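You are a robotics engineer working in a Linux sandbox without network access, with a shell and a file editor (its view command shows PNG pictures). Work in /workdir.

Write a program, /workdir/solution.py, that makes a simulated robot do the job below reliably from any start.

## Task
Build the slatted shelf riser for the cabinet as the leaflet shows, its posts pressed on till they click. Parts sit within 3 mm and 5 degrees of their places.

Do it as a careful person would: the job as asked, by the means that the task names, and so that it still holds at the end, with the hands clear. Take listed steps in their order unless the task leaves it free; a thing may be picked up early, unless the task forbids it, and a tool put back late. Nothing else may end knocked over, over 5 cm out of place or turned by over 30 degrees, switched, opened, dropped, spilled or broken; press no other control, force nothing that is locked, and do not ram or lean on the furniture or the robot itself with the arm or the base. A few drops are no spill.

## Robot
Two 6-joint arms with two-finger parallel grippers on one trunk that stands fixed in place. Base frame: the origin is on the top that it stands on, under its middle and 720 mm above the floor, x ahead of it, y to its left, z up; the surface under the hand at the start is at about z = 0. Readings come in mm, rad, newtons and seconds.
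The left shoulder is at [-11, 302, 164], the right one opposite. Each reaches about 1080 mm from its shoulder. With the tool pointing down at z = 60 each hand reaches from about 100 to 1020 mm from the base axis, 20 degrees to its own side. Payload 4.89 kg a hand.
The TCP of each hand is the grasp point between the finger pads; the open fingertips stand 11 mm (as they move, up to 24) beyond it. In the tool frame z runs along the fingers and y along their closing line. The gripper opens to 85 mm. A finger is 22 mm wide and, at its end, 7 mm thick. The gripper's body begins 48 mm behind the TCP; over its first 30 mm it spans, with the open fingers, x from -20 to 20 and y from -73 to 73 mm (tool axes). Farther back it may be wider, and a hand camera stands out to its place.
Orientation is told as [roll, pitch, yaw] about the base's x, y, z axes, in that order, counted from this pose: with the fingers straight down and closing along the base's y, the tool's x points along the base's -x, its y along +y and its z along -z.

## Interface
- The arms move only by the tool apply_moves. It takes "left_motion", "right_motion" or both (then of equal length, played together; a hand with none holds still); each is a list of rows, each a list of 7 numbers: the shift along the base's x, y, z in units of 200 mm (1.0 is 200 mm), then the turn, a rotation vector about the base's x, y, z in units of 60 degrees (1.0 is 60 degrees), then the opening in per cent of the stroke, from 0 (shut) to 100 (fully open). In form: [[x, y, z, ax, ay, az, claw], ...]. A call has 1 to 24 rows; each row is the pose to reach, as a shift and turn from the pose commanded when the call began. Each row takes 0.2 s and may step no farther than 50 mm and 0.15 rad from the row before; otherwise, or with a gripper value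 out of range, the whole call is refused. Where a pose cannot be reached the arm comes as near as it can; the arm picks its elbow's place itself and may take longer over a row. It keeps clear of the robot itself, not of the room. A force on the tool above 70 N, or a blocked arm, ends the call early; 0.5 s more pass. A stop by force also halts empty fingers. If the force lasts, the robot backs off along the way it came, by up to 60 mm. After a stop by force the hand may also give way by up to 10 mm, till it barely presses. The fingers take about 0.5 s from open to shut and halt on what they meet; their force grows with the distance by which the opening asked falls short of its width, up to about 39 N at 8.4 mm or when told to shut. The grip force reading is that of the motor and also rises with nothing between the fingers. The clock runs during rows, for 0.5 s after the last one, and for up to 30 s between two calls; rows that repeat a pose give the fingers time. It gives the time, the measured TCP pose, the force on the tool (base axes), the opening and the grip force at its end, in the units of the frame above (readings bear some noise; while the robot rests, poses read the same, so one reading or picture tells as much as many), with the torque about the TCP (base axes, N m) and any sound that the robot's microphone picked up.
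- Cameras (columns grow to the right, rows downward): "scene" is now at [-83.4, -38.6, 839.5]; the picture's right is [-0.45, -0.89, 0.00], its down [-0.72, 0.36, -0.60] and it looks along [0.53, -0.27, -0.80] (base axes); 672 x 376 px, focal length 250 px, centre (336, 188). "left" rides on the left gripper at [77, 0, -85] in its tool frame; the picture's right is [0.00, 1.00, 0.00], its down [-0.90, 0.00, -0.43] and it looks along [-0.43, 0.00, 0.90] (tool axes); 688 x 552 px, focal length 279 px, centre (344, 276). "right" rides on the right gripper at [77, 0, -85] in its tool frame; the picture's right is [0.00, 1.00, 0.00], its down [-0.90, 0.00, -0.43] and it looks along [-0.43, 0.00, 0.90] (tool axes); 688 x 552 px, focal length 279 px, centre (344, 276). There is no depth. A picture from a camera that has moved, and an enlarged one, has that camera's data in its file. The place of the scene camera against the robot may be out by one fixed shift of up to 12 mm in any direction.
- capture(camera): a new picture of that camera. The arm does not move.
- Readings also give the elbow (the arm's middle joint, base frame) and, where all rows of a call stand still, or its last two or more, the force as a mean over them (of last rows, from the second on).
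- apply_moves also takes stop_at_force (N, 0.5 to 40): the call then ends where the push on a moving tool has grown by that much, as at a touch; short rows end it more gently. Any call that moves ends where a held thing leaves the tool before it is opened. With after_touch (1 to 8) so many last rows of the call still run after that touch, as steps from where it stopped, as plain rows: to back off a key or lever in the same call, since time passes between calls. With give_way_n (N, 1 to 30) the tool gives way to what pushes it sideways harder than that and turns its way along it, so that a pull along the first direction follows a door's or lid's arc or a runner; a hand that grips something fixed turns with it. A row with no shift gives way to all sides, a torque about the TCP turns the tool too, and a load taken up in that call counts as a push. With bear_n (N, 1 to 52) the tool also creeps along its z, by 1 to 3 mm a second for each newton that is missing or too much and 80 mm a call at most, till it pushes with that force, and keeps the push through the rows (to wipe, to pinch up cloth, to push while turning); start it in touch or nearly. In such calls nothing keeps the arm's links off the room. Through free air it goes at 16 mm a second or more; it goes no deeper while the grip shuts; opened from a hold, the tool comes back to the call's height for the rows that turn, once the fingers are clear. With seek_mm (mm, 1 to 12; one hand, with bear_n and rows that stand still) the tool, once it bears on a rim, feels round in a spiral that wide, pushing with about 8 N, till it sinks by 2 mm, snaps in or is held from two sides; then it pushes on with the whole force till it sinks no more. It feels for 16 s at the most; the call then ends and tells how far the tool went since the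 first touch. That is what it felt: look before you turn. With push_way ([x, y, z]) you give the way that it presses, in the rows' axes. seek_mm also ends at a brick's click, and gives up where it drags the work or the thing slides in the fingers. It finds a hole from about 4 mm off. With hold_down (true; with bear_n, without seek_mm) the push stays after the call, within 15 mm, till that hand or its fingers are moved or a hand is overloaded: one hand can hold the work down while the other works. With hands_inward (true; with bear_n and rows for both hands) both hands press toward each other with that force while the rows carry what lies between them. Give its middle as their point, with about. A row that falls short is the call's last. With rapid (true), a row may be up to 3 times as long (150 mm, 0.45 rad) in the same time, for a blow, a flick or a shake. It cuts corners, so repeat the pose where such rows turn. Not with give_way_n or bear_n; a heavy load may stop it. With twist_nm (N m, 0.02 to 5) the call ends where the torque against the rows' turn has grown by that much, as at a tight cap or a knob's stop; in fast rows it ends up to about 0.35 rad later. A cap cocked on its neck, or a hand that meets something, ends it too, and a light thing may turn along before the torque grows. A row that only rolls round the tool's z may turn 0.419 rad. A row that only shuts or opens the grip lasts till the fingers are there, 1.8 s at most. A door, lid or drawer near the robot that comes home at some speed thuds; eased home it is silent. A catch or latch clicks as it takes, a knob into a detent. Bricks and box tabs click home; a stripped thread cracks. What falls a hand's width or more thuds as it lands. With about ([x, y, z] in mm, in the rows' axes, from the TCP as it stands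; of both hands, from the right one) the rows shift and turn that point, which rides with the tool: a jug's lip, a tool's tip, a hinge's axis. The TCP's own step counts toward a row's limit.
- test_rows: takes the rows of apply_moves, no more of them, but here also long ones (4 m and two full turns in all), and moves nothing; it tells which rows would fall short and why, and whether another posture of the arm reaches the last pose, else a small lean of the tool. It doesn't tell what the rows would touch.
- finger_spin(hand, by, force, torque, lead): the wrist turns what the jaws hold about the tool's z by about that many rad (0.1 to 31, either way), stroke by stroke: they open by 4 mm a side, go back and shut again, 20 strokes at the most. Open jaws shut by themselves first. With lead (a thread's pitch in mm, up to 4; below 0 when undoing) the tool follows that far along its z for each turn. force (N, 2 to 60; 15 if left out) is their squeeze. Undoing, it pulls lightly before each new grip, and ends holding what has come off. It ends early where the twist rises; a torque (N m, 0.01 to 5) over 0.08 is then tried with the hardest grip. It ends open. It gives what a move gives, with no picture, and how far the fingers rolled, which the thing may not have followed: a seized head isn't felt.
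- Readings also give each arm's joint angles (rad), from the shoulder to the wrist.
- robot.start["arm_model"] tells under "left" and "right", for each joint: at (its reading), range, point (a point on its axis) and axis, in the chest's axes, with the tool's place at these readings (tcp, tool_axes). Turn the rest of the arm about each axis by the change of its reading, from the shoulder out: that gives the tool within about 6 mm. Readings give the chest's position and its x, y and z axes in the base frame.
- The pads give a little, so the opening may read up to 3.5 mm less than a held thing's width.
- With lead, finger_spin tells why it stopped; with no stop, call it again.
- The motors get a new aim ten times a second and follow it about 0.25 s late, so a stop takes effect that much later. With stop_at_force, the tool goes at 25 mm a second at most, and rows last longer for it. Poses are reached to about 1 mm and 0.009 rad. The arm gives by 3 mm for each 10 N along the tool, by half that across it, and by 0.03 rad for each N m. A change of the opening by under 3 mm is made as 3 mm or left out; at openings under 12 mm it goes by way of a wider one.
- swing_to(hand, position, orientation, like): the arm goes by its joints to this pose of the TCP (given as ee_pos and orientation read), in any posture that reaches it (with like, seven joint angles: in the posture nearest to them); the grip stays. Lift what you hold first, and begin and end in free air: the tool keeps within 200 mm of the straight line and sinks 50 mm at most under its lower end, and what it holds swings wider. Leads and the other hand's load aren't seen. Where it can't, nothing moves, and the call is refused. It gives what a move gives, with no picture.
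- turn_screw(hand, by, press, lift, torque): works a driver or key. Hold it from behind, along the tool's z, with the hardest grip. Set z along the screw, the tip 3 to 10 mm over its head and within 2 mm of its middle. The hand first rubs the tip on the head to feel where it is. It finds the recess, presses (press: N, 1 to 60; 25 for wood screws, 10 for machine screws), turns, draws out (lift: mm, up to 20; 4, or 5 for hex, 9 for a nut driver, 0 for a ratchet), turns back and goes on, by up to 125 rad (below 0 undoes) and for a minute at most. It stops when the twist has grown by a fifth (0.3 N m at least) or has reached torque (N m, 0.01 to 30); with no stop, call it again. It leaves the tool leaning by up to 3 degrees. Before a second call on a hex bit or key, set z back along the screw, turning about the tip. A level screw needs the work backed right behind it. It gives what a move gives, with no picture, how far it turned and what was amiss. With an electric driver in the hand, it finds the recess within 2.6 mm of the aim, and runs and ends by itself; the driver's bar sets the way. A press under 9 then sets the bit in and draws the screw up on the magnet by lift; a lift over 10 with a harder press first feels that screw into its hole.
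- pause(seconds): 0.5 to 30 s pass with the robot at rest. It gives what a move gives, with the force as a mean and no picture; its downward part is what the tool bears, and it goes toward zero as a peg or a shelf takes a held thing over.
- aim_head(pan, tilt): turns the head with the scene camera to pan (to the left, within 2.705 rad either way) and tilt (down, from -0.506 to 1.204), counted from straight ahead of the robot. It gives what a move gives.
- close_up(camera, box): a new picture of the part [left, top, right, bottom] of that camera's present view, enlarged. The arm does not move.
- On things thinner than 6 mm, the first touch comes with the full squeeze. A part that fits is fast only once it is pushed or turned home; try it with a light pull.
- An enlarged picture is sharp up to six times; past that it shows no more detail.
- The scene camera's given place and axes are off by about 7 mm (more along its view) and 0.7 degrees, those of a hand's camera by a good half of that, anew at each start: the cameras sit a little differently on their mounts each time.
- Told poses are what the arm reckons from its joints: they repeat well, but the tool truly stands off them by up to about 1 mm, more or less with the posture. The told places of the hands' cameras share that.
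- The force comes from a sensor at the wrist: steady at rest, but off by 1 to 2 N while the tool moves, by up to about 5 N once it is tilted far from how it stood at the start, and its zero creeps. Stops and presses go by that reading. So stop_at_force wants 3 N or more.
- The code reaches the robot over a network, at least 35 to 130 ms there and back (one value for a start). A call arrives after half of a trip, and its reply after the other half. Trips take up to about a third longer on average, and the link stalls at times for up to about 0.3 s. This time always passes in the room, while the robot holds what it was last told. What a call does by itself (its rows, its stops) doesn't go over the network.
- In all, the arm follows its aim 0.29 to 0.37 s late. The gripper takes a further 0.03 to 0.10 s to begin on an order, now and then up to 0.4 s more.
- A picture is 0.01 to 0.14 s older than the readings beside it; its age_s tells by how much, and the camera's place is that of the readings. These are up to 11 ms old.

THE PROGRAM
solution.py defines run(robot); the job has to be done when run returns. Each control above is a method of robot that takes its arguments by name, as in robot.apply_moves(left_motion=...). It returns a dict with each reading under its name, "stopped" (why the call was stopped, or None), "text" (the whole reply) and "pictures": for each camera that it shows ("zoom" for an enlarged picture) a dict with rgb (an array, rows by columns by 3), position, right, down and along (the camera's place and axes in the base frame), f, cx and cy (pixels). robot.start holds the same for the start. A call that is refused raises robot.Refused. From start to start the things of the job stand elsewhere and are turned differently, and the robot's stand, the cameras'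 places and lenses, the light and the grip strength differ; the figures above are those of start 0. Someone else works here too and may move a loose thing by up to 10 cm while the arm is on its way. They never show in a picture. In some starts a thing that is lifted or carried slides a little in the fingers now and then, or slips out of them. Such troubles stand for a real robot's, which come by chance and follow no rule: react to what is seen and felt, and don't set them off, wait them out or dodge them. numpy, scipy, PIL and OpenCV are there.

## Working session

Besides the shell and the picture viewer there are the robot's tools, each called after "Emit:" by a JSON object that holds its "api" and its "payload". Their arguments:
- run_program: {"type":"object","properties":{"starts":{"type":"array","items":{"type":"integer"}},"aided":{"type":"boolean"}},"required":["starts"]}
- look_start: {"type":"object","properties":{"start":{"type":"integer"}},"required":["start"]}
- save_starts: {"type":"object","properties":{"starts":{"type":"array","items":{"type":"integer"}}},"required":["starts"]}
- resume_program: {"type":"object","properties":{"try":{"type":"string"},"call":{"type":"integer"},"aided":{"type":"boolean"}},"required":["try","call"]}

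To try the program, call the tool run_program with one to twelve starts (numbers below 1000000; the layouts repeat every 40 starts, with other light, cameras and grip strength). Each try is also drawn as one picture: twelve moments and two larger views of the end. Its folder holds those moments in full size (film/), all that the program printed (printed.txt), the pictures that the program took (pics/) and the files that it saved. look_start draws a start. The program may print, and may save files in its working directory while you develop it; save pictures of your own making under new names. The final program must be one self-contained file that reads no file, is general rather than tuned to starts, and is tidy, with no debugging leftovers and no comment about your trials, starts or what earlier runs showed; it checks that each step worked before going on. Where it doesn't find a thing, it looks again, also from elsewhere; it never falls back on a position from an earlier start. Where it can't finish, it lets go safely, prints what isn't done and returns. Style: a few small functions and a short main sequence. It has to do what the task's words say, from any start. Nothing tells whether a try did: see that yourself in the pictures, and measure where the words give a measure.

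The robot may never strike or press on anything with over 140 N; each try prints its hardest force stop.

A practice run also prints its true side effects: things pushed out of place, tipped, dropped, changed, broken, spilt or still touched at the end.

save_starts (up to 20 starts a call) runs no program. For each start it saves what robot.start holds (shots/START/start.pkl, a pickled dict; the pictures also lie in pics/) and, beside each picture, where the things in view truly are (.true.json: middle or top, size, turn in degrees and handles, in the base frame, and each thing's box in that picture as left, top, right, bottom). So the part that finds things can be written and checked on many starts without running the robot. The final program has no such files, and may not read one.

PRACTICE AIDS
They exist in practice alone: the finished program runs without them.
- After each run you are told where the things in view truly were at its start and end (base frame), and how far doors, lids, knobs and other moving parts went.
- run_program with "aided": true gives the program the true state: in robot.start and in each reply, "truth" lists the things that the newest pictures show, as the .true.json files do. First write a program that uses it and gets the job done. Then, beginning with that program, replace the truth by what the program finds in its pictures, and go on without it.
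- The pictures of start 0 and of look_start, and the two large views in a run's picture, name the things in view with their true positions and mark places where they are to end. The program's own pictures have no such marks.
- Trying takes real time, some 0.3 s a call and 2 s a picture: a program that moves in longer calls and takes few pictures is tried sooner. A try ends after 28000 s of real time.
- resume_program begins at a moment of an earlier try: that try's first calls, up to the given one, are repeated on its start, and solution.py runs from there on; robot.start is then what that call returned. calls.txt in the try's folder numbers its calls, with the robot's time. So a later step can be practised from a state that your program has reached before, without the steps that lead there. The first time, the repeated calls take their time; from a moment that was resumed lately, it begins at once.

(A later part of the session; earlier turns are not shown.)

Emit:
{"api": "run_program", "payload": {"starts": [24,25,27,30,31,32,33,35]}}

```text
start 24: the program ran to its end; ended at 324 s after 225 calls; force stops 0; side effects: none; picture: runs/020_start24/film.png
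truly, at the start (base frame, mm): riser frame middle [339.0, -507.0, 19.0], turned -88.0 degrees; side rail middle [243.0, -814.0, 27.0], turned 80.0 degrees; side rail middle [301.0, -920.0, 25.0], turned 110.0 degrees; slat middle [333.0, -137.0, 19.0], turned -1.0 degrees; slat middle [332.0, -184.0, 19.0], turned -1.0 degrees; slat middle [332.0, -231.0, 19.0], turned -1.0 degrees; slat middle [331.0, -278.0, 19.0], turned -1.0 degrees; slat middle [331.0, -325.0, 19.0], turned -1.0 degrees; corner post middle [289.0, -692.0, 54.0], turned -91.0 degrees; corner post middle [288.0, -752.0, 54.0], turned -91.0 degrees; corner post middle [389.0, -694.0, 54.0], turned -91.0 degrees; corner post middle [388.0, -754.0, 54.0], turned -91.0 degrees; leaflet middle [616.0, -507.0, 133.0], turned -93.0 degrees; parts tray middle [332.0, -231.0, 7.0], turned -91.0 degrees; parts tray middle [338.0, -783.0, 11.0], turned -91.0 degrees; yellow t-shirt middle [182.0, 100.0, 22.0], its own corners (two of the hem, then the upper outer ends) [[131.0, 77.0, 3.0], [186.0, 106.0, 2.0], [214.0, 38.0, 1.0], [138.0, 215.0, 1.0]], the middle of its top edge [227.0, 135.0, 2.0], 22% lying open
truly, at the end (base frame, mm): riser frame middle [382.0, -508.0, 19.0], turned -88.0 degrees; side rail middle [243.0, -814.0, 27.0], turned 80.0 degrees; side rail middle [301.0, -920.0, 25.0], turned 110.0 degrees; slat middle [336.0, -135.0, 19.0], turned -1.0 degrees; slat middle [333.0, -184.0, 19.0], turned -1.0 degrees; slat middle [332.0, -231.0, 19.0], turned -1.0 degrees; slat middle [332.0, -278.0, 19.0], turned -1.0 degrees; slat middle [331.0, -325.0, 19.0], turned -1.0 degrees; corner post middle [301.0, -622.0, 67.0], turned 2.0 degrees; corner post middle [471.0, -615.0, 67.0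], turned -88.0 degrees; corner post middle [440.0, -691.0, 22.0], turned -87.0 degrees; corner post middle [463.0, -394.0, 67.0], turned -88.0 degrees; parts tray middle [338.0, -783.0, 11.0], turned -91.0 degrees; leaflet middle [616.0, -507.0, 133.0], turned -93.0 degrees
truly, parts that move: spice box left front ear turns from 90 (shut) to 0 (open) degrees: -0 at the start, -0 to -0 on the way, -0 at the end; spice box left lid wing turns from 90 (shut) to 0 (open) degrees: 0 at the start, 0 to 0 on the way, 0 at the end; spice box left side turns from 90 (shut) to 0 (open) degrees: -0 at the start, -0 to -0 on the way, -0 at the end
Looking again: dropped on purpose.
solution.py:939: UserWarning: Gimbal lock detected. Setting third angle to zero since it is not possible to uniquely determine all angles.
  plan = part and plan_transfer(arm, part, places, bench.things(without=part), bench.failed_picks)
Looking again: the post does not go onto its seat.
Not finished: the posts could not all be put on. Still to put on: post, rail, rail, slat, slat, slat, slat, slat.

start 25: the program ran to its end; ended at 355 s after 236 calls; force stops 0; side effects: none; picture: runs/020_start25/film.png
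truly, at the start (base frame, mm): riser frame middle [340.0, -550.0, 19.0], turned -90.0 degrees; side rail middle [328.0, -865.0, 29.0], turned -89.0 degrees; side rail middle [308.0, -953.0, 25.0], turned 130.0 degrees; slat middle [336.0, -177.0, 19.0], turned -3.0 degrees; slat middle [334.0, -224.0, 19.0], turned -3.0 degrees; slat middle [331.0, -271.0, 19.0], turned -3.0 degrees; slat middle [329.0, -317.0, 19.0], turned -3.0 degrees; slat middle [327.0, -364.0, 19.0], turned -3.0 degrees; corner post middle [277.0, -740.0, 54.0], turned -89.0 degrees; corner post middle [278.0, -800.0, 54.0], turned -89.0 degrees; corner post middle [377.0, -739.0, 54.0], turned -89.0 degrees; corner post middle [378.0, -799.0, 54.0], turned -89.0 degrees; parts tray middle [328.0, -830.0, 11.0], turned -89.0 degrees; yellow t-shirt middle [182.0, 50.0, 22.0], its own corners (two of the hem, then the upper outer ends) [[131.0, 27.0, 3.0], [186.0, 56.0, 2.0], [214.0, -12.0, 1.0], [138.0, 165.0, 1.0]], the middle of its top edge [227.0, 85.0, 2.0], 22% lying open; parts tray middle [331.0, -271.0, 7.0], turned -93.0 degrees
truly, at the end (base frame, mm): riser frame middle [378.0, -552.0, 19.0], turned -89.0 degrees; side rail middle [328.0, -865.0, 29.0], turned -89.0 degrees; side rail middle [308.0, -953.0, 25.0], turned 130.0 degrees; slat middle [336.0, -177.0, 19.0], turned -3.0 degrees; slat middle [334.0, -224.0, 19.0], turned -3.0 degrees; slat middle [331.0, -271.0, 19.0], turned -3.0 degrees; slat middle [329.0, -317.0, 19.0], turned -3.0 degrees; slat middle [327.0, -364.0, 19.0], turned -3.0 degrees; corner post middle [325.0, -796.0, 14.0], turned 126.0 degrees; corner post middle [465.0, -661.0, 67.0], turned -89.0 degrees; corner post middle [462.0, -440.0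, 67.0], turned -89.0 degrees; corner post middle [294.0, -663.0, 67.0], turned -89.0 degrees
truly, parts that move: spice box front wall turns from 90 (shut) to 0 (open) degrees: -0 at the start, -0 to -0 on the way, -0 at the end; spice box inner wall turns from 90 (shut) to 0 (open) degrees: 0 at the start, 0 to 0 on the way, 0 at the end; spice box back wall turns from 90 (shut) to 0 (open) degrees: -0 at the start, -0 to -0 on the way, -0 at the end; spice box left front ear turns from 90 (shut) to 0 (open) degrees: -0 at the start, -0 to -0 on the way, -0 at the end; spice box left side turns from 90 (shut) to 0 (open) degrees: -0 at the start, -0 to -0 on the way, -0 at the end
Looking again: dropped on purpose.
Looking again: the post does not go onto its seat.
solution.py:939: UserWarning: Gimbal lock detected. Setting third angle to zero since it is not possible to uniquely determine all angles.
  plan = part and plan_transfer(arm, part, places, bench.things(without=part), bench.failed_picks)
Looking again: there is no place to look from.
Looking again: there is no place to look from.
Looking again: the hand did not get where it was sent.
Not finished: the posts could not all be put on. Still to put on: post, rail, rail, slat, slat, slat, slat, slat.

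start 27: the program ran to its end; ended at 534 s after 323 calls; force stops 0; side effects: none; picture: runs/020_start27/film.png
truly, at the start (base frame, mm): riser frame middle [293.0, -449.0, 19.0], turned 96.0 degrees; side rail middle [196.0, -890.0, 22.0], turned -77.0 degrees; side rail middle [336.0, -709.0, 26.0], turned 2.0 degrees; slat middle [211.0, -64.0, 19.0], turned 6.0 degrees; slat middle [217.0, -111.0, 19.0], turned 6.0 degrees; slat middle [222.0, -158.0, 19.0], turned 6.0 degrees; slat middle [227.0, -204.0, 19.0], turned 6.0 degrees; slat middle [232.0, -251.0, 19.0], turned 6.0 degrees; corner post middle [191.0, -637.0, 54.0], turned -89.0 degrees; corner post middle [192.0, -697.0, 54.0], turned -89.0 degrees; corner post middle [291.0, -635.0, 54.0], turned -89.0 degrees; corner post middle [292.0, -695.0, 54.0], turned -89.0 degrees; parts tray middle [242.0, -726.0, 11.0], turned -89.0 degrees; parts tray middle [222.0, -158.0, 7.0], turned -84.0 degrees
truly, at the end (base frame, mm): riser frame middle [333.0, -468.0, 19.0], turned 90.0 degrees; side rail middle [196.0, -890.0, 22.0], turned -77.0 degrees; side rail middle [363.0, -709.0, 14.0], turned 168.0 degrees; slat middle [211.0, -64.0, 19.0], turned 6.0 degrees; slat middle [217.0, -111.0, 19.0], turned 6.0 degrees; slat middle [222.0, -158.0, 19.0], turned 6.0 degrees; slat middle [227.0, -204.0, 19.0], turned 6.0 degrees; slat middle [232.0, -251.0, 19.0], turned 6.0 degrees; corner post middle [419.0, -579.0, 67.0], turned -90.0 degrees; corner post middle [419.0, -358.0, 67.0], turned -90.0 degrees; corner post middle [248.0, -578.0, 67.0], turned -91.0 degrees; corner post middle [279.0, -751.0, 14.0], turned -1.0 degrees; parts tray middle [242.0, -726.0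, 11.0], turned -89.0 degrees
Looking again: dropped on purpose.
Looking again: something is in the fingers' way to the post.
solution.py:939: UserWarning: Gimbal lock detected. Setting third angle to zero since it is not possible to uniquely determine all angles.
  plan = part and plan_transfer(arm, part, places, bench.things(without=part), bench.failed_picks)
Looking again: something is in the fingers' way to the post.
Looking again: something is in the fingers' way to the post.
Looking again: something is in the fingers' way to the post.
Looking again: something is in the fingers' way to the post.
Looking again: something is in the fingers' way to the post.
Looking again: something is in the fingers' way to the post.
Not finished: the posts could not all be put on. Still to put on: post, rail, rail, slat, slat, slat, slat, slat.

start 30: the program ran to its end; ended at 304 s after 210 calls; force stops 0; side effects: none; picture: runs/020_start30/film.png
truly, at the start (base frame, mm): riser frame middle [333.0, -438.0, 19.0], turned -89.0 degrees; side rail middle [407.0, -769.0, 27.0], turned 97.0 degrees; side rail middle [227.0, -822.0, 26.0], turned 84.0 degrees; slat middle [340.0, -76.0, 19.0], turned 0.0 degrees; slat middle [340.0, -123.0, 19.0], turned 0.0 degrees; slat middle [340.0, -170.0, 19.0], turned 0.0 degrees; slat middle [340.0, -217.0, 19.0], turned 0.0 degrees; slat middle [340.0, -264.0, 19.0], turned 0.0 degrees; corner post middle [281.0, -631.0, 54.0], turned -91.0 degrees; corner post middle [279.0, -691.0, 54.0], turned -91.0 degrees; corner post middle [381.0, -633.0, 54.0], turned -91.0 degrees; corner post middle [379.0, -693.0, 54.0], turned -91.0 degrees; leaflet middle [611.0, -453.0, 133.0], turned -92.0 degrees; parts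 tray middle [328.0, -722.0, 11.0], turned -91.0 degrees; parts tray middle [340.0, -170.0, 7.0], turned -90.0 degrees
truly, at the end (base frame, mm): riser frame middle [392.0, -451.0, 19.0], turned -88.0 degrees; side rail middle [408.0, -770.0, 27.0], turned 98.0 degrees; side rail middle [227.0, -822.0, 26.0], turned 84.0 degrees; slat middle [340.0, -76.0, 19.0], turned 0.0 degrees; slat middle [340.0, -123.0, 19.0], turned 0.0 degrees; slat middle [340.0, -170.0, 19.0], turned 0.0 degrees; slat middle [340.0, -217.0, 19.0], turned 0.0 degrees; slat middle [340.0, -264.0, 19.0], turned 0.0 degrees; corner post middle [481.0, -559.0, 67.0], turned -88.0 degrees; corner post middle [474.0, -338.0, 67.0], turned -88.0 degrees; corner post middle [303.0, -343.0, 67.0], turned 2.0 degrees; corner post middle [310.0, -564.0, 67.0], turned 2.0 degrees; leaflet middle [611.0, -453.0, 133.0], turned -92.0 degrees; parts tray middle [328.0, -722.0, 11.0], turned -91.0 degrees; parts tray middle [340.0, -170.0, 7.0], turned -90.0 degrees; yellow t-shirt middle [182.0, 150.0, 22.0], its own corners (two of the hem, then the upper outer ends) [[131.0, 127.0, 3.0], [186.0, 156.0, 2.0], [214.0, 88.0, 1.0], [138.0, 265.0, 1.0]], the middle of its top edge [227.0, 185.0, 2.0], 22% lying open
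Looking again: dropped on purpose.
solution.py:939: UserWarning: Gimbal lock detected. Setting third angle to zero since it is not possible to uniquely determine all angles.
  plan = part and plan_transfer(arm, part, places, bench.things(without=part), bench.failed_picks)
The riser is built.

start 31: the program ran to its end; ended at 419 s after 289 calls; force stops 0; side effects: none; picture: runs/020_start31/film.png
truly, at the start (base frame, mm): riser frame middle [334.0, -454.0, 19.0], turned -85.0 degrees; side rail middle [331.0, -882.0, 22.0], turned 91.0 degrees; side rail middle [289.0, -837.0, 29.0], turned 93.0 degrees; slat middle [341.0, -62.0, 19.0], turned -4.0 degrees; slat middle [338.0, -108.0, 19.0], turned -4.0 degrees; slat middle [335.0, -155.0, 19.0], turned -4.0 degrees; slat middle [332.0, -202.0, 19.0], turned -4.0 degrees; slat middle [329.0, -249.0, 19.0], turned -4.0 degrees; corner post middle [290.0, -640.0, 54.0], turned -90.0 degrees; corner post middle [290.0, -700.0, 54.0], turned -90.0 degrees; corner post middle [390.0, -640.0, 54.0], turned -90.0 degrees; corner post middle [390.0, -700.0, 54.0], turned -90.0 degrees; parts tray middle [335.0, -155.0, 7.0], turned -94.0 degrees; parts tray middle [340.0, -730.0, 11.0], turned -90.0 degrees; yellow t-shirt middle [182.0, 150.0, 22.0], its own corners (two of the hem, then the upper outer ends) [[131.0, 127.0, 3.0], [186.0, 156.0, 2.0], [214.0, 88.0, 1.0], [138.0, 265.0, 1.0]], the middle of its top edge [227.0, 185.0, 2.0], 22% lying open
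truly, at the end (base frame, mm): riser frame middle [388.0, -464.0, 19.0], turned -85.0 degrees; side rail middle [331.0, -882.0, 22.0], turned 91.0 degrees; side rail middle [289.0, -837.0, 29.0], turned 93.0 degrees; slat middle [341.0, -62.0, 19.0], turned -4.0 degrees; slat middle [338.0, -108.0, 19.0], turned -4.0 degrees; slat middle [335.0, -155.0, 19.0], turned -4.0 degrees; slat middle [332.0, -202.0, 19.0], turned -4.0 degrees; slat middle [329.0, -249.0, 19.0], turned -4.0 degrees; corner post middle [484.0, -566.0, 67.0], turned -85.0 degrees; corner post middle [293.0, -362.0, 67.0], turned 6.0 degrees; corner post middle [463.0, -346.0, 67.0], turned -85.0 degrees; corner post middle [313.0, -582.0, 67.0], turned -85.0 degrees; leaflet middle [629.0, -466.0, 133.0], turned -91.0 degrees; parts tray middle [340.0, -730.0, 11.0], turned -90.0 degrees; yellow t-shirt middle [182.0, 150.0, 22.0], its own corners (two of the hem, then the upper outer ends) [[131.0, 127.0, 3.0], [186.0, 156.0, 2.0], [214.0, 88.0, 1.0], [138.0, 265.0, 1.0]], the middle of its top edge [227.0, 185.0, 2.0], 22% lying open; parts tray middle [335.0, -155.0, 7.0], turned -94.0 degrees
Looking again: dropped on purpose.
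solution.py:939: UserWarning: Gimbal lock detected. Setting third angle to zero since it is not possible to uniquely determine all angles.
  plan = part and plan_transfer(arm, part, places, bench.things(without=part), bench.failed_picks)
Looking again: the post does not go onto its seat.
The riser is built.

start 32: the program ran to its end; ended at 260 s after 162 calls; force stops 0; side effects: none; picture: runs/020_start32/film.png
truly, at the start (base frame, mm): riser frame middle [336.0, -455.0, 19.0], turned -90.0 degrees; side rail middle [408.0, -783.0, 26.0], turned -75.0 degrees; side rail middle [340.0, -894.0, 24.0], turned -60.0 degrees; slat middle [322.0, -85.0, 19.0], turned 1.0 degrees; slat middle [322.0, -132.0, 19.0], turned 1.0 degrees; slat middle [323.0, -179.0, 19.0], turned 1.0 degrees; slat middle [323.0, -226.0, 19.0], turned 1.0 degrees; slat middle [324.0, -273.0, 19.0], turned 1.0 degrees; corner post middle [262.0, -645.0, 54.0], turned -89.0 degrees; corner post middle [263.0, -705.0, 54.0], turned -89.0 degrees; corner post middle [362.0, -643.0, 54.0], turned -89.0 degrees; corner post middle [363.0, -703.0, 54.0], turned -89.0 degrees; parts tray middle [323.0, -179.0, 7.0], turned -89.0 degrees; parts tray middle [313.0, -734.0, 11.0], turned -89.0 degrees; yellow t-shirt middle [182.0, 150.0, 22.0], its own corners (two of the hem, then the upper outer ends) [[131.0, 127.0, 3.0], [186.0, 156.0, 2.0], [214.0, 88.0, 1.0], [138.0, 265.0, 1.0]], the middle of its top edge [227.0, 185.0, 2.0], 22% lying open
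truly, at the end (base frame, mm): riser frame middle [389.0, -460.0, 19.0], turned -89.0 degrees; side rail middle [408.0, -783.0, 26.0], turned -75.0 degrees; side rail middle [340.0, -894.0, 24.0], turned -60.0 degrees; slat middle [322.0, -85.0, 19.0], turned 1.0 degrees; slat middle [322.0, -132.0, 19.0], turned 1.0 degrees; slat middle [323.0, -179.0, 19.0], turned 1.0 degrees; slat middle [323.0, -226.0, 19.0], turned 1.0 degrees; slat middle [324.0, -273.0, 19.0], turned 1.0 degrees; corner post middle [476.0, -569.0, 67.0], turned -89.0 degrees; corner post middle [473.0, -348.0, 67.0], turned -89.0 degrees; corner post middle [302.0, -350.0, 67.0], turned -89.0 degrees; corner post middle [305.0, -571.0, 67.0], turned -89.0 degrees; leaflet middle [610.0, -420.0, 133.0], turned -89.0 degrees; parts tray middle [313.0, -734.0, 11.0], turned -89.0 degrees; parts tray middle [323.0, -179.0, 7.0], turned -89.0 degrees; yellow t-shirt middle [182.0, 150.0, 22.0], its own corners (two of the hem, then the upper outer ends) [[131.0, 127.0, 3.0], [186.0, 156.0, 2.0], [214.0, 88.0, 1.0], [138.0, 265.0, 1.0]], the middle of its top edge [227.0, 185.0, 2.0], 22% lying open
Looking again: dropped on purpose.
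solution.py:939: UserWarning: Gimbal lock detected. Setting third angle to zero since it is not possible to uniquely determine all angles.
  plan = part and plan_transfer(arm, part, places, bench.things(without=part), bench.failed_picks)
The riser is built.

start 33: the program ran to its end; ended at 230 s after 138 calls; force stops 0; side effects: none; picture: runs/020_start33/film.png
truly, at the start (base frame, mm): riser frame middle [392.0, -441.0, 19.0], turned 93.0 degrees; side rail middle [337.0, -768.0, 29.0], turned -88.0 degrees; side rail middle [381.0, -868.0, 24.0], turned 70.0 degrees; slat middle [325.0, -72.0, 19.0], turned 1.0 degrees; slat middle [326.0, -119.0, 19.0], turned 1.0 degrees; slat middle [327.0, -166.0, 19.0], turned 1.0 degrees; slat middle [328.0, -213.0, 19.0], turned 1.0 degrees; slat middle [329.0, -260.0, 19.0], turned 1.0 degrees; corner post middle [283.0, -644.0, 54.0], turned -88.0 degrees; corner post middle [285.0, -704.0, 54.0], turned -88.0 degrees; corner post middle [383.0, -641.0, 54.0], turned -88.0 degrees; corner post middle [385.0, -701.0, 54.0], turned -88.0 degrees; parts tray middle [336.0, -733.0, 11.0], turned -88.0 degrees; parts tray middle [327.0, -166.0, 7.0], turned -89.0 degrees; yellow t-shirt middle [182.0, 150.0, 22.0], its own corners (two of the hem, then the upper outer ends) [[131.0, 127.0, 3.0], [186.0, 156.0, 2.0], [214.0, 88.0, 1.0], [138.0, 265.0, 1.0]], the middle of its top edge [227.0, 185.0, 2.0], 22% lying open
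truly, at the end (base frame, mm): riser frame middle [392.0, -440.0, 19.0], turned 92.0 degrees; side rail middle [337.0, -768.0, 29.0], turned -88.0 degrees; side rail middle [381.0, -868.0, 24.0], turned 70.0 degrees; slat middle [325.0, -72.0, 19.0], turned 1.0 degrees; slat middle [326.0, -119.0, 19.0], turned 1.0 degrees; slat middle [327.0, -166.0, 19.0], turned 1.0 degrees; slat middle [328.0, -213.0, 19.0], turned 1.0 degrees; slat middle [329.0, -260.0, 19.0], turned 1.0 degrees; corner post middle [482.0, -547.0, 67.0], turned -88.0 degrees; corner post middle [473.0, -326.0, 67.0], turned -88.0 degrees; corner post middle [311.0, -554.0, 67.0], turned -88.0 degrees; corner post middle [302.0, -333.0, 67.0], turned -177.0 degrees; leaflet middle [616.0, -423.0, 133.0], turned -92.0 degrees; parts tray middle [336.0, -733.0, 11.0], turned -88.0 degrees; parts tray middle [327.0, -166.0, 7.0], turned -89.0 degrees; yellow t-shirt middle [182.0, 150.0, 22.0], its own corners (two of the hem, then the upper outer ends) [[131.0, 127.0, 3.0], [186.0, 156.0, 2.0], [214.0, 88.0, 1.0], [138.0, 265.0, 1.0]], the middle of its top edge [227.0, 185.0, 2.0], 22% lying open
Looking again: dropped on purpose.
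solution.py:939: UserWarning: Gimbal lock detected. Setting third angle to zero since it is not possible to uniquely determine all angles.
  plan = part and plan_transfer(arm, part, places, bench.things(without=part), bench.failed_picks)
The riser is built.

start 35: the program ran to its end; ended at 303 s after 196 calls; force stops 0; side effects: none; picture: runs/020_start35/film.png
truly, at the start (base frame, mm): riser frame middle [340.0, -450.0, 19.0], turned -90.0 degrees; side rail middle [334.0, -763.0, 29.0], turned -86.0 degrees; side rail middle [429.0, -822.0, 27.0], turned -95.0 degrees; slat middle [319.0, -71.0, 19.0], turned 0.0 degrees; slat middle [319.0, -118.0, 19.0], turned 0.0 degrees; slat middle [319.0, -165.0, 19.0], turned 0.0 degrees; slat middle [319.0, -212.0, 19.0], turned 0.0 degrees; slat middle [319.0, -259.0, 19.0], turned 0.0 degrees; corner post middle [275.0, -642.0, 54.0], turned -86.0 degrees; corner post middle [280.0, -701.0, 54.0], turned -86.0 degrees; corner post middle [375.0, -635.0, 54.0], turned -86.0 degrees; corner post middle [379.0, -694.0, 54.0], turned -86.0 degrees; leaflet middle [620.0, -416.0, 133.0], turned -90.0 degrees; parts tray middle [319.0, -165.0, 7.0], turned -90.0 degrees; parts tray middle [332.0, -728.0, 11.0], turned -86.0 degrees; yellow t-shirt middle [182.0, 150.0, 22.0], its own corners (two of the hem, then the upper outer ends) [[131.0, 127.0, 3.0], [186.0, 156.0, 2.0], [214.0, 88.0, 1.0], [138.0, 265.0, 1.0]], the middle of its top edge [227.0, 185.0, 2.0], 22% lying open
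truly, at the end (base frame, mm): riser frame middle [392.0, -444.0, 19.0], turned -86.0 degrees; side rail middle [334.0, -763.0, 29.0], turned -86.0 degrees; side rail middle [429.0, -822.0, 27.0], turned -95.0 degrees; slat middle [319.0, -71.0, 19.0], turned 0.0 degrees; slat middle [319.0, -118.0, 19.0], turned 0.0 degrees; slat middle [319.0, -165.0, 19.0], turned 0.0 degrees; slat middle [319.0, -212.0, 19.0], turned 0.0 degrees; slat middle [319.0, -259.0, 19.0], turned 0.0 degrees; corner post middle [484.0, -549.0, 67.0], turned -86.0 degrees; corner post middle [470.0, -329.0, 67.0], turned -87.0 degrees; corner post middle [314.0, -560.0, 67.0], turned -87.0 degrees; corner post middle [300.0, -339.0, 67.0], turned 94.0 degrees; leaflet middle [620.0, -416.0, 133.0], turned -90.0 degrees; parts tray middle [332.0, -728.0, 11.0], turned -86.0 degrees; parts tray middle [319.0, -165.0, 7.0], turned -90.0 degrees; yellow t-shirt middle [182.0, 150.0, 22.0], its own corners (two of the hem, then the upper outer ends) [[131.0, 127.0, 3.0], [186.0, 156.0, 2.0], [214.0, 88.0, 1.0], [138.0, 265.0, 1.0]], the middle of its top edge [227.0, 185.0, 2.0], 22% lying open
Looking again: the frame has moved.
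Looking again: dropped on purpose.
solution.py:939: UserWarning: Gimbal lock detected. Setting third angle to zero since it is not possible to uniquely determine all angles.
  plan = part and plan_transfer(arm, part, places, bench.things(without=part), bench.failed_picks)
The riser is built.
```

```bash
cd /workdir; for s in 24 25; do echo "#### $s"; grep -v "^  [rl] t" runs/020_start$s/log.txt | awk '/DROP|slipped/{c=200} c&&c--' | sed -E 's/(slat|rail)\[[^ ]*//g' | grep -v -E "^(fixed|slide|frame 0|lined)" | cut -c1-200; done
```

```text
#### 24
DROP post [288.48 -689.31 89.32 -1.49 -8.02 -2.01]
FAILED dropped on purpose
loose post[287,-752,53,89,0,0](0.78,0.8) post[387,-754,53,0,0,0](0.7,0.5)        post[346,-695,18,177,-84,-1](0.96,0.2) post[445,-692,18,-6,84,171](0.79,0.4)
===== post [470.68 -615.45 66.48]
loose post[288,-753,54,89,0,0](0.79,1.0)
plan post 3 9 grip [0. 0. 40. -90. 0. 0.] 34 pick [288. -753. 94. -1. 0. 0.] put [471. -615. 107. 2. 0. 0.] [-43. 435. 349. 0. 0. 45.] place 0
take 0.9 [(44, 48), (29, 30)] [0.06 0.2 -0.02 -0.05 0.19 -0.66]
in hand 0.83 [(55, 66), (35, 35)] [-0.12 0.34 0.18 -0.17 -0.28 -0.01] 0 2.0
frame near 0.77 [-0.01 -0. -0.04] [0.5 0.02 -0.19] -0.2
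lowered [0.55 1.43]
pressed 1 [0.42 0.13]
===== post [462.74 -394.59 66.29]
plan post 3 10 grip [0. 0. 40. 0. 0. 0.] 34 pick [387. -754. 93. 0. -0. 0.] put [463. -395. 106. 2. 0. -0.] [-16. 381. 348. 0. -0. 18.] place 0
take 0.94 [(46, 48), (30, 30)] [0.61 -0.44 0.01 -0.04 0.01 -1.12]
in hand 0.87 [(58, 66), (35, 35)] [-0.07 0.41 0.18 -0.06 -0.2 0.04] 0 2.0
frame near 0.82 [-0. -0. 0.] [-0.31 -0.33 0.28] 0.07
lowered [0.76 0.56]
pressed 2 [0.79 -0.74]
===== post [300. -622.3 66.58]
loose post[346,-696,19,116,-80,59](0.89,0.2)
  r no way [18. 0. 30. 180. -75. 0.] [-52. 414. 274. 1. -13. 47.] [-132. 165. 159. 69. 44. 165.]
  r no way [18. 0. 30. 180. -75. 0.] [-52. 414. 274. 1. -13. 47.] [-132. 165. 159. 69. 44. 165.]
  r no way [23. 0. 31. 180. -75. 0.] [-52. 414. 279. 1. -13. 47.] [-133. 165. 160. 69. 43. 166.]
  r no way [18. 0. 15. 180. -75. 0.] [-54. 401. 273. 0. -13. 48.] [-132. 165. 144. 69. 44. 165.]
  r no way [18. 0. 35. 180. -60. 0.] [-46. 476. 256. 14. -22. 37.] [-126. 163. 223. 47. 43. 147.]
  r no way [16. 0. 25. 0. 90. 0.] [-60. 353. 275. -10. -1. -124.] [-134. 165. 92. 90. 44. -0.]
  r no way [23. 0. 31. 180. -75. 0.] [-52. 414. 279. 1. -13. 47.] [-133. 165. 160. 69. 43. 166.]
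  r no way [18. 0. 35. 180. -60. 0.] [-46. 476. 256. 14. -22. 37.] [-29. 190. 223. -42. -48. -40.]
  r no way [18. 0. 15. 180. -75. 0.] [-54. 401. 273. 0. -13. 48.] [-132. 165. 144. 69. 44. 165.]
  r no way [16. 0. 10. 0. 90. 0.] [-62. 340. 273. -10. -0. -122.] [-134. 165. 77. 90. 44. -0.]
  r no way [18. 0. 35. 180. -60. 0.] [-46. 476. 256. 14. -22. 37.] [-126. 163. 223. 47. 43. 147.]
  r no way [23. 0. 38. 180. -60. 0.] [-46. 478. 261. 14. -22. 37.] [-127. 163. 226. 48. 42. 149.]
  r no way [16. 0. 25. 0. 90. 0.] [-60. 353. 275. -10. -1. -124.] [-134. 165. 92. 90. 44. -0.]
  r no way [21. 0. 25. 0. 90. 0.] [-60. 352. 280. -10. -1. -124.] [-135. 166. 92. 90. 43. -0.]
  r no way [18. 0. 20. 180. -60. 0.] [-48. 462. 255. 14. -23. 38.] [-126. 163. 208. 47. 43. 147.]
  r no way [18. 0. 35. 180. -60. 0.] [-46. 476. 256. 14. -22. 37.] [-29. 190. 223. -42. -48. -40.]
  r no way [23. 0. 38. 180. -60. 0.] [-46. 478. 261. 14. -22. 37.] [-28. 191. 226. -41. -49. -41.]
plan post 3 14 grip [18. 0. 30. 0. 75. 0.] 34 pick [375. -696. 39. 174. -10. 8.] put [301. -640. 96. -88. 75. -0.] [-76. 500. 159. 75. 11. -3.] place 0
take 0.62 [(48, 48), (14, 23)] [-0.18 0.54 -0.25 0.18 0.12 0.1]
in hand 0.81 [(52, 64), (43, 43)] [-0.68 0.21 -1.03 -0.07 -0.05 -0.07] 0 2.0
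frame near 0.81 [0.02 0.01 0.05] [0.23 0.04 -0.38] -0.29
lowered [0.07 1.5]
pressed 3 [0.54 1.75]
===== post [291.58 -401.43 66.27]
loose post[445,-692,18,16,84,-166](0.73,-0.2)
plan post 3 12 grip [-16. 0. 25. 180. 90. 0.] 34 pick [419. -693. 31. 3. -5. 1.] put [291. -386. 91. 136. 90. 44.] [29. 327. 91. 90. -63. 0.] place 0
take 0.58 [(48, 48), (17, 30)] [-0.01 0.03 -0.45 -0.26 0.05 0.02]
in hand 0.58 [(57, 62), (20, 35)] [0.3 0.37 0.37 -0.02 -0.73 0.08] 0 2.0
frame near 0.92 [-0.02 -0.01 0.05] [-0.4 0.33 -0.03] -0.27
lowered [1. 22.76]
in hand 0.61 [(54, 60), (21, 35)] [0.13 0.06 0.25 0.01 -0.28 0.04] 0 2.0
in hand 0.68 [(51, 60), (17, 25)] [-6.34 -0.1 9.72 0.01 -12.35 -0.02] -7 4
frame near 0.91 [-0. -0. -0.02] [0.13 -0.01 -0.09] -0.35
lowered [1.03 24.41]
in hand 0.61 [(48, 62), (15, 25)] [-0.07 -0.15 0.11 0.03 -0.01 -0.01] 0 2.0
in hand 0.75 [(53, 66), (19, 25)] [-1.13 -0.21 1.8 0.07 0.17 -0.09] 0 4
frame near 0.92 [0. 0. 0.1] [-0.31 -0.05 -0.06] -0.41
lowered [1.68 23.81]
in hand 0.77 [(53, 68), (20, 25)] [-0. -0. 0.02 0.03 0.01 -0.09] 0 2.0
frame near 0.89 [0. 0. 0.03] [-0.22 -0.4 -0.01] -0.43
lowered [2.39 22.86]
in hand 0.79 [(54, 68), (20, 25)] [-0.01 -0.06 0. 0.04 -0.01 -0.06] 0 2.0
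frame near 0.91 [-0. 0. -0.06] [0.26 0.1 -0.01] -0.44
lowered [1.93 35.06]
in hand 0.79 [(56, 68), (20, 25)] [-0.01 -0.07 0.06 0.05 0. -0.09] 0 2.0
frame near 0.95 [-0. 0. 0.07] [-0.1 -0.01 0.2] -0.23
lowered [2.93 32.32]
in hand 0.79 [(56, 68), (20, 25)] [-0.02 -0.11 -0.01 0.06 -0.02 -0.11] 0 2.0
frame near 0.94 [0. 0. 0.04] [0.03 -0.16 -0.22] -0.47
lowered [1.11 24.83]
in hand 0.78 [(54, 69), (20, 25)] [0. -0.04 0.02 0.02 0.02 -0.05] 0 2.0
frame near 0.91 [-0. -0. -0.04] [-0.18 0.79 -0.04] -0.5
lowered [0.65 22.]
FAILED the post does not go onto its seat
in hand 0.66 [(23, 35), (20, 25)] [0.04 0.06 -0.07 -0.03 0.05 0.] 0 2.0
#### 25
DROP post [285.13 -746.71 109.25 -0.52 -5.33 -0.11]
FAILED dropped on purpose
loose post[377,-739,53,92,0,0](0.68,0.6) post[278,-800,53,90,0,0](0.83,0.6)        post[324,-796,13,54,-88,81](0.74,0.0) post[438,-799,18,-16,84,-17](0.78,-0.1)
===== post [464.62 -661.04 66.4]
loose post[278,-800,53,91,0,0](0.86,1.0)
plan post 3 9 grip [0. 0. 40. -90. 0. 0.] 34 pick [278. -800. 94. 1. 0. 0.] put [465. -661. 106. 1. 0. -0.] [-47. 452. 348. 0. -0. 48.] place 0
take 0.96 [(47, 48), (30, 30)] [0.15 0.01 -0.02 -0.03 -0.1 -0.02]
in hand 0.82 [(54, 65), (35, 35)] [-0.1 0.03 0.21 0.09 -0.18 -0.02] 0 2.0
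frame near 0.81 [0.01 -0.01 -0.08] [0.28 0.39 -0.27] -0.37
lowered [0.66 1.25]
pressed 1 [0.35 0.25]
===== post [462.59 -439.66 66.11]
plan post 3 10 grip [0. 0. 40. -90. 0. 0.] 34 pick [377. -739. 93. 2. 0. 0.] put [463. -440. 106. 1. 0. -0.] [-22. 380. 348. 0. -0. 23.] place 0
take 0.92 [(45, 48), (30, 30)] [0.07 -0.88 -0.01 -0.07 0.01 -0.67]
in hand 0.81 [(54, 66), (35, 35)] [0.09 -0.09 0.34 0.12 -0.17 -0.] 0 2.0
frame near 0.85 [0.01 0. 0.08] [-0.02 -0.02 0.08] -0.3
lowered [0.33 0.58]
pressed 2 [0.29 -0.72]
===== post [294.21 -662.7 66.2]
loose post[438,-798,18,25,84,24](0.84,0.2)
  r no way [-23. 0. 31. -0. -75. 0.] [-54. 575. 282. 7. -6. 55.] [-128. 207. 160. 67. 49. 162.]
plan post 3 11 grip [-18. 0. 15. -0. -75. 0.] 34 pick [451. -798. 37. 1. 9. 3.] put [277. -663. 81. 1. -75. 0.] [-127. 207. 144. 66. 50. 161.] place 0
take 0.96 [(48, 48), (20, 20)] [0.05 -0.09 0.45 -0.12 0. -0.]
in hand 0.36 [(34, 50), (8, 25)] [0.17 0.09 1.01 -0.03 0.11 0.07] 0 2.0
in hand 0.89 [(46, 51), (23, 25)] [0.76 -0.08 4.27 0.05 -3.23 -0.16] 0 4
frame near 0.85 [-0. 0. -0.] [-0.55 0.47 0.37] 0.06
lowered [0.62 20.33]
in hand 0.89 [(49, 54), (24, 25)] [-0.03 -0.05 0.1 0. -0.07 0.] 0 2.0
frame near 0.87 [0.02 0.02 0.02] [0.39 0.03 0.04] 0.11
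lowered [0.68 20.28]
in hand 0.89 [(49, 54), (23, 25)] [-0.02 0.03 0.01 -0.01 -0.02 0.] 0 2.0
frame near 0.82 [0.01 -0. -0.04] [-0.45 0.05 -0.01] 0.12
lowered [1.85 20.19]
in hand 0.89 [(49, 54), (23, 25)] [0.01 0.01 -0.03 0. 0. -0.01] 0 2.0
frame near 0.84 [-0.01 -0.01 0.1] [0.61 -0.07 -0.08] 0.04
lowered [1.15 20.42]
in hand 0.89 [(49, 54), (24, 25)] [-0.03 -0.02 -0.06 0.01 0.01 -0.02] 0 2.0
frame near 0.84 [0.01 0.01 -0.04] [-0.2 -0.24 0.2] 0.24
lowered [1.02 20.15]
in hand 0.89 [(49, 54), (25, 25)] [-0.05 -0.04 0.01 -0. 0.02 0.02] 0 2.0
frame near 0.84 [0. -0.01 -0.01] [-0.07 0.23 -0.21] 0.05
lowered [1.61 20.49]
in hand 0.89 [(49, 54), (25, 25)] [-0.03 0.04 0.06 -0.01 0.04 -0.] 0 2.0
frame near 0.82 [-0. 0. 0.] [-0.05 0. 0.04] 0.08
lowered [0.13 20.5]
in hand 0.89 [(49, 54), (25, 25)] [-0.03 0.01 0.08 0. 0. -0.02] 0 2.0
frame near 0.84 [-0. 0. -0.01] [0.02 0.2 0.16] 0.23
lowered [0.61 20.19]
FAILED the post does not go onto its seat
in hand 0.92 [(32, 34), (20, 20)] [0.03 -0.04 -0.06 0.01 0.03 -0.] 0 2.0
loose        post[324,-796,13,49,-88,86](0.75,0.0) post[437,-799,18,-10,84,-11](0.76,-0.1)
===== post [293.92 -662.95 66.09]
loose post[437,-798,18,34,83,33](0.82,0.2)
  r no way [-23. 0. 31. -0. -75. 0.] [-55. 579. 282. 8. -5. 56.] [-128. 207. 160. 67. 49. 162.]
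  r no way [-23. 0. 31. -0. -75. 0.] [-55. 579. 282. 8. -5. 56.] [-128. 207. 160. 67. 49. 162.]
plan post 3 14 grip [-16. 0. 10. 180. 90. 0.] 34 pick [446. -799. 34. -179. 6. -4.] put [278. -663. 76. -155. 90. 24.] [-128. 207. 76. 90. 51. -0.] place 0
take 0.82 [(48, 48), (25, 30)] [-0.1 -0.28 -0.98 0.05 -0.02 -0.1]
in hand 0.84 [(49, 54), (30, 35)] [-0.04 -0.01 -0.06 0. -0.16 -0.1] 0 2.0
frame near 0.86 [0.02 -0.05 0.09] [0.66 0.63 0.12] -0.3
lowered [0.35 0.74]
pressed 3 [0.79 1.37]
===== post [291.75 -441.34 66.21]
FAILED there is no place to look from
FAILED there is no place to look from
FAILED the hand did not get where it was sent
```

```bash
cd /workdir; echo "#### 24"; grep -A14 "plan post 3 12 grip" runs/020_start24/log.txt | cut -c1-250; tail -8 runs/020_start24/log.txt | cut -c1-300; echo "#### 25"; tail -22 runs/020_start25/log.txt | cut -c1-300; python3 show.py 020_start25;  python3 show.py 020_start24
```

```text
#### 24
plan post 3 12 grip [-16. 0. 25. 180. 90. 0.] 34 pick [419. -693. 31. 3. -5. 1.] put [291. -386. 91. 136. 90. 44.] [29. 327. 91. 90. -63. 0.] place 0
  r t=246.8/997 to [413.8 -694.7 85.8 2.8 -5.5 1.3] e [0.1 0.1 0.7 0. -0.1 -0.3] F [1. -0.2 1.1] gap 34.4 
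take 0.58 [(48, 48), (17, 30)] [-0.01 0.03 -0.45 -0.26 0.05 0.02]
  r t=250.2/1008 to [419.4 -693.3 31.1 3. -5.5 1.3] e [-0.3 0.1 0.1 0.2 -0.1 0.] F [0.5 0.6 0.2] gap 34.4 {'stop_at_force': 6} 
  r t=252.0/1017 to [419.1 -693.2 31.2 3. -5.6 1.4] e [0. 0. 0.2 -0.1 -0. -0.] F [0.1 0.9 0.8] gap 19.2 
  r t=253.6/1026 to [419.1 -693.2 51.4 3. -5.6 1.3] e [0.1 0.1 -0.4 0.1 0.1 0.] F [0.5 0.4 -0.3] gap 19.2 
  r t=262.2/1073 to [291. -385.6 128. 136.2 90. 44.] e [-0.2 -0.1 -0.3 0. -0.2 0.1] F [2.6 5. 0.] gap 19.2 
in hand 0.58 [(57, 62), (20, 35)] [0.3 0.37 0.37 -0.02 -0.73 0.08] 0 2.0
frame near 0.92 [-0.02 -0.01 0.05] [-0.4 0.33 -0.03] -0.27
  r t=264.1/1085 to [290.9 -384.8 115.7 -94.6 89.3 173.1] e [0.2 -0.6 0.5 -0. 0.2 0.1] F [3.6 4.9 -0.2] gap 19.2 
lined up 0 [0.62 0.53]
  r t=265.3/1092 to [291.1 -385.5 88.2 -111.5 89.2 156.1] e [0. -0.2 25.7 -0.1 -0.1 -0.1] F [3.8 4.1 1.1] gap 19.2 {'stop_at_force': 6} {'stopped': 'touch'}
lowered [1. 22.76]
  r t=266.9/1098 to [290.9 -384.8 127.7 -94.6 89.3 173.1] e [0.1 0.2 -0.3 -0. 0.2 0.1] F [3.6 5.2 -0.7] gap 19.2 
in hand 0.61 [(54, 60), (21, 35)] [0.13 0.06 0.25 0.01 -0.28 0.04] 0 2.0
in hand 0.66 [(23, 35), (20, 25)] [0.04 0.06 -0.07 -0.03 0.05 0.] 0 2.0
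  r t=313.6/1319 to [413.5 -693.8 64.3 2.9 7.3 1.4] e [-0.1 0.6 -0.6 -0.3 -0.1 0.1] F [0.4 0.5 0.6] gap 18.8 {'hardest press of base, trunk o': '94 N', 'stops so far': '7'}
lined up 0 [0.65 -0.56]
  r t=315.6/1328 to [413.4 -693.2 37.6 3. 7.3 1.1] e [0.2 0. 8.1 0.1 0.1 0.1] F [-0.2 -0.1 0.7] gap 18.8 {'stop_at_force': 5} {'stopped': 'touch', 'hardest press of base, trunk o': '94 N', 'stops so far': '7'}
  r t=317.2/1332 to [413.6 -693.2 45.7 3.1 7.4 1.2] e [0. -0.1 0.2 0. -0. 0.] F [0.4 0.1 1.] gap 28.8 {'hardest press of base, trunk o': '94 N', 'stops so far': '7'}
  r t=320.4/1340 to [420.8 -694.1 245. 3.1 7.4 1.2] e [-0.1 0.3 0.3 0. -0.1 0.] F [0.2 0.4 1.1] gap 28.8 {'hardest press of base, trunk o': '94 N', 'stops so far': '7'}
  r t=321.7/1343 to [420.6 -693.8 245.3 3.1 7.3 1.2] e [0. 0. -0.1 -0. 0.1 -0.] F [0.2 0.4 1.] gap 28.8 {'hardest press of base, trunk o': '94 N', 'stops so far': '7'}
  r t=323.5/1347 to [427.8 -694.6 299.8 3.1 7.4 1.2] e [-0.2 -0.3 0.4 0. -0. 0.] F [0.2 -0.3 0.6] gap 28.8 {'hardest press of base, trunk o': '94 N', 'stops so far': '7'}
#### 25
lined up 0 [0.09 0.19]
  r t=326.0/1217 to [278.9 -662.3 73.6 -1.9 89.7 177.6] e [0.2 0. 3.7 0. -0.2 0.1] F [0.7 -1.7 2.] gap 18.8 {'stop_at_force': 6} {'stopped': 'touch'}
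lowered [0.35 0.74]
  r t=327.6/1222 to [279.1 -662.3 74.3 1.9 89.6 -178.7] e [-0.1 0.2 2.7 0. -0.2 -0.1] F [-0.5 -2.2 15.7] gap 18.8 
  r t=329.1/1230 to [279. -662.1 74. 3.6 89.3 -176.9] e [0.3 -0.3 1.7 0.1 -0.1 -0.2] F [-1. -3.8 25.1] gap 18.8 {'heard': 'snap'}
  r t=330.5/1237 to [279.3 -662.4 83.7 12.5 89.2 -167.9] e [0.5 0.1 -5.7 -0.1 0.6 0.1] F [2.1 0.4 -3.8] gap 18.8 
pressed 3 [0.79 1.37]
  r t=332.5/1243 to [279.8 -662.3 78. 22.7 89.8 -157.8] e [0. -0.1 0.4 0.1 -0.1 0.] F [0.4 -1.4 1.6] gap 26.9 
  r t=334.1/1246 to [224.8 -662.8 78.1 24.3 89.7 -156.2] e [-0.9 -0.6 0.9 0. 0. 0.1] F [0.5 -2.1 1.1] gap 26.9 
===== post [291.75 -441.34 66.21]
FAILED there is no place to look from
  r t=335.7/1251 to [223.9 -663.5 79. 24.4 89.7 -156.1] e [0.1 0. 0. -0. -0. -0.1] F [0.2 -1.9 1.3] gap 26.9 
  r t=337.5/1255 to [169. -663.9 351.3 24. 89.7 -156.4] e [0.5 0.6 -246.1 0. 0. 0.] F [0.4 -1.7 1.1] gap 26.9 {'right hand out of reach, appro': "row 5 (row 5: the arm would meet the robot's body; short by 12.0 mm and 0.0 rad)"}
FAILED there is no place to look from
  r t=344.0/1275 to [169.5 -663.3 105.2 27.8 89.7 -152.6] e [2.2 -4.7 -1.9 -0.6 -0.1 -0.1] F [10.5 -23.9 -5.] gap 81.2 
  r t=345.4/1278 to [116.7 -668.3 351.8 -45. 89.4 134.7] e [21.9 0.2 -250.2 -1. -0.3 0.3] F [-0.6 -1.6 0.3] gap 85.1 {'stopped': "stopped in row 4 (right hand): the arm was blocked (arm near the robot's body); the commanded pose is now the ", 'stops so far': '1'}
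  r t=346.2/1280 to [340. -850. 320. 0. 8. 0.] e [-200.9 181.9 -218.5 118. -1.1 -134.2] F [-0.9 -1.6 0.] gap 85.1 {'stopped': "stopped in row 1 (right hand): the arm was blocked (arm near the robot's body); the commanded pose is now the ", 'stops so far': '2'}
FAILED the hand did not get where it was sent
  r t=347.6/1283 to [139.1 -668.1 101.5 -63.3 88.5 116.2] e [0. 0. 0. 0. -0. 0.] F [-0.5 -1.8 0.3] gap 85.1 {'stops so far': '2'}
  r t=349.3/1287 to [84.1 -668.6 352.8 -63.1 88.5 116.4] e [-0.1 0.3 -229.7 0. 0.1 -0.1] F [-0.2 -2.4 1.3] gap 85.1 {'right hand out of reach, appro': "row 5 (row 5: the arm would meet the robot's body; short by 17.0 mm and 0.0 rad)", 'stops so far': '2'}
  r t=350.7/1290 to [84. -668.3 123.1 -66.1 88.6 113.5] e [0.1 -0.1 0.1 0. -0.1 0.] F [0. -1.9 1.3] gap 85.1 {'stops so far': '2'}
  r t=354.7/1299 to [29.1 -668.7 352.6 -63.7 88.6 115.9] e [-0.1 -0. -0.2 -0. 0. -0.1] F [0.4 -1.9 0.8] gap 85.1 {'stops so far': '2'}
0:frame(005) 1:frame(019) 2:frame(005) 3:loose(005) 4:frame(049) 5:take(058) 6:frame(073) 7:loose(073) 8:loose(087) 9:take(095) 10:hand(103) 11:near(103) 12:take(118) 13:hand(125) 14:near(125) 15:loose(140) 16:take(148) 17:hand(156) 18:hand(156) 19:near(156) 20:hand(163) 21:near(163) 22:hand(169) 23:near(169) 24:hand(175) 25:near(175) 26:hand(180) 27:near(180) 28:hand(186) 29:near(186) 30:hand(191) 31:near(191) 32:hand(196) 33:near(196) 34:hand(205) 35:frame(213) 36:loose(213) 37:loose(226) 38:take(237) 39:hand(245) 40:near(245)
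0:frame(005) 1:frame(019) 2:frame(005) 3:loose(005) 4:frame(049) 5:take(057) 6:frame(072) 7:loose(072) 8:loose(087) 9:take(095) 10:hand(102) 11:near(102) 12:take(118) 13:hand(126) 14:near(126) 15:loose(139) 16:take(166) 17:hand(174) 18:near(174) 19:loose(188) 20:take(196) 21:hand(204) 22:near(204) 23:hand(209) 24:hand(209) 25:near(209) 26:hand(214) 27:hand(214) 28:near(214) 29:hand(221) 30:near(221) 31:hand(226) 32:near(226) 33:hand(232) 34:near(232) 35:hand(237) 36:near(237) 37:hand(242) 38:near(242) 39:hand(251)
```

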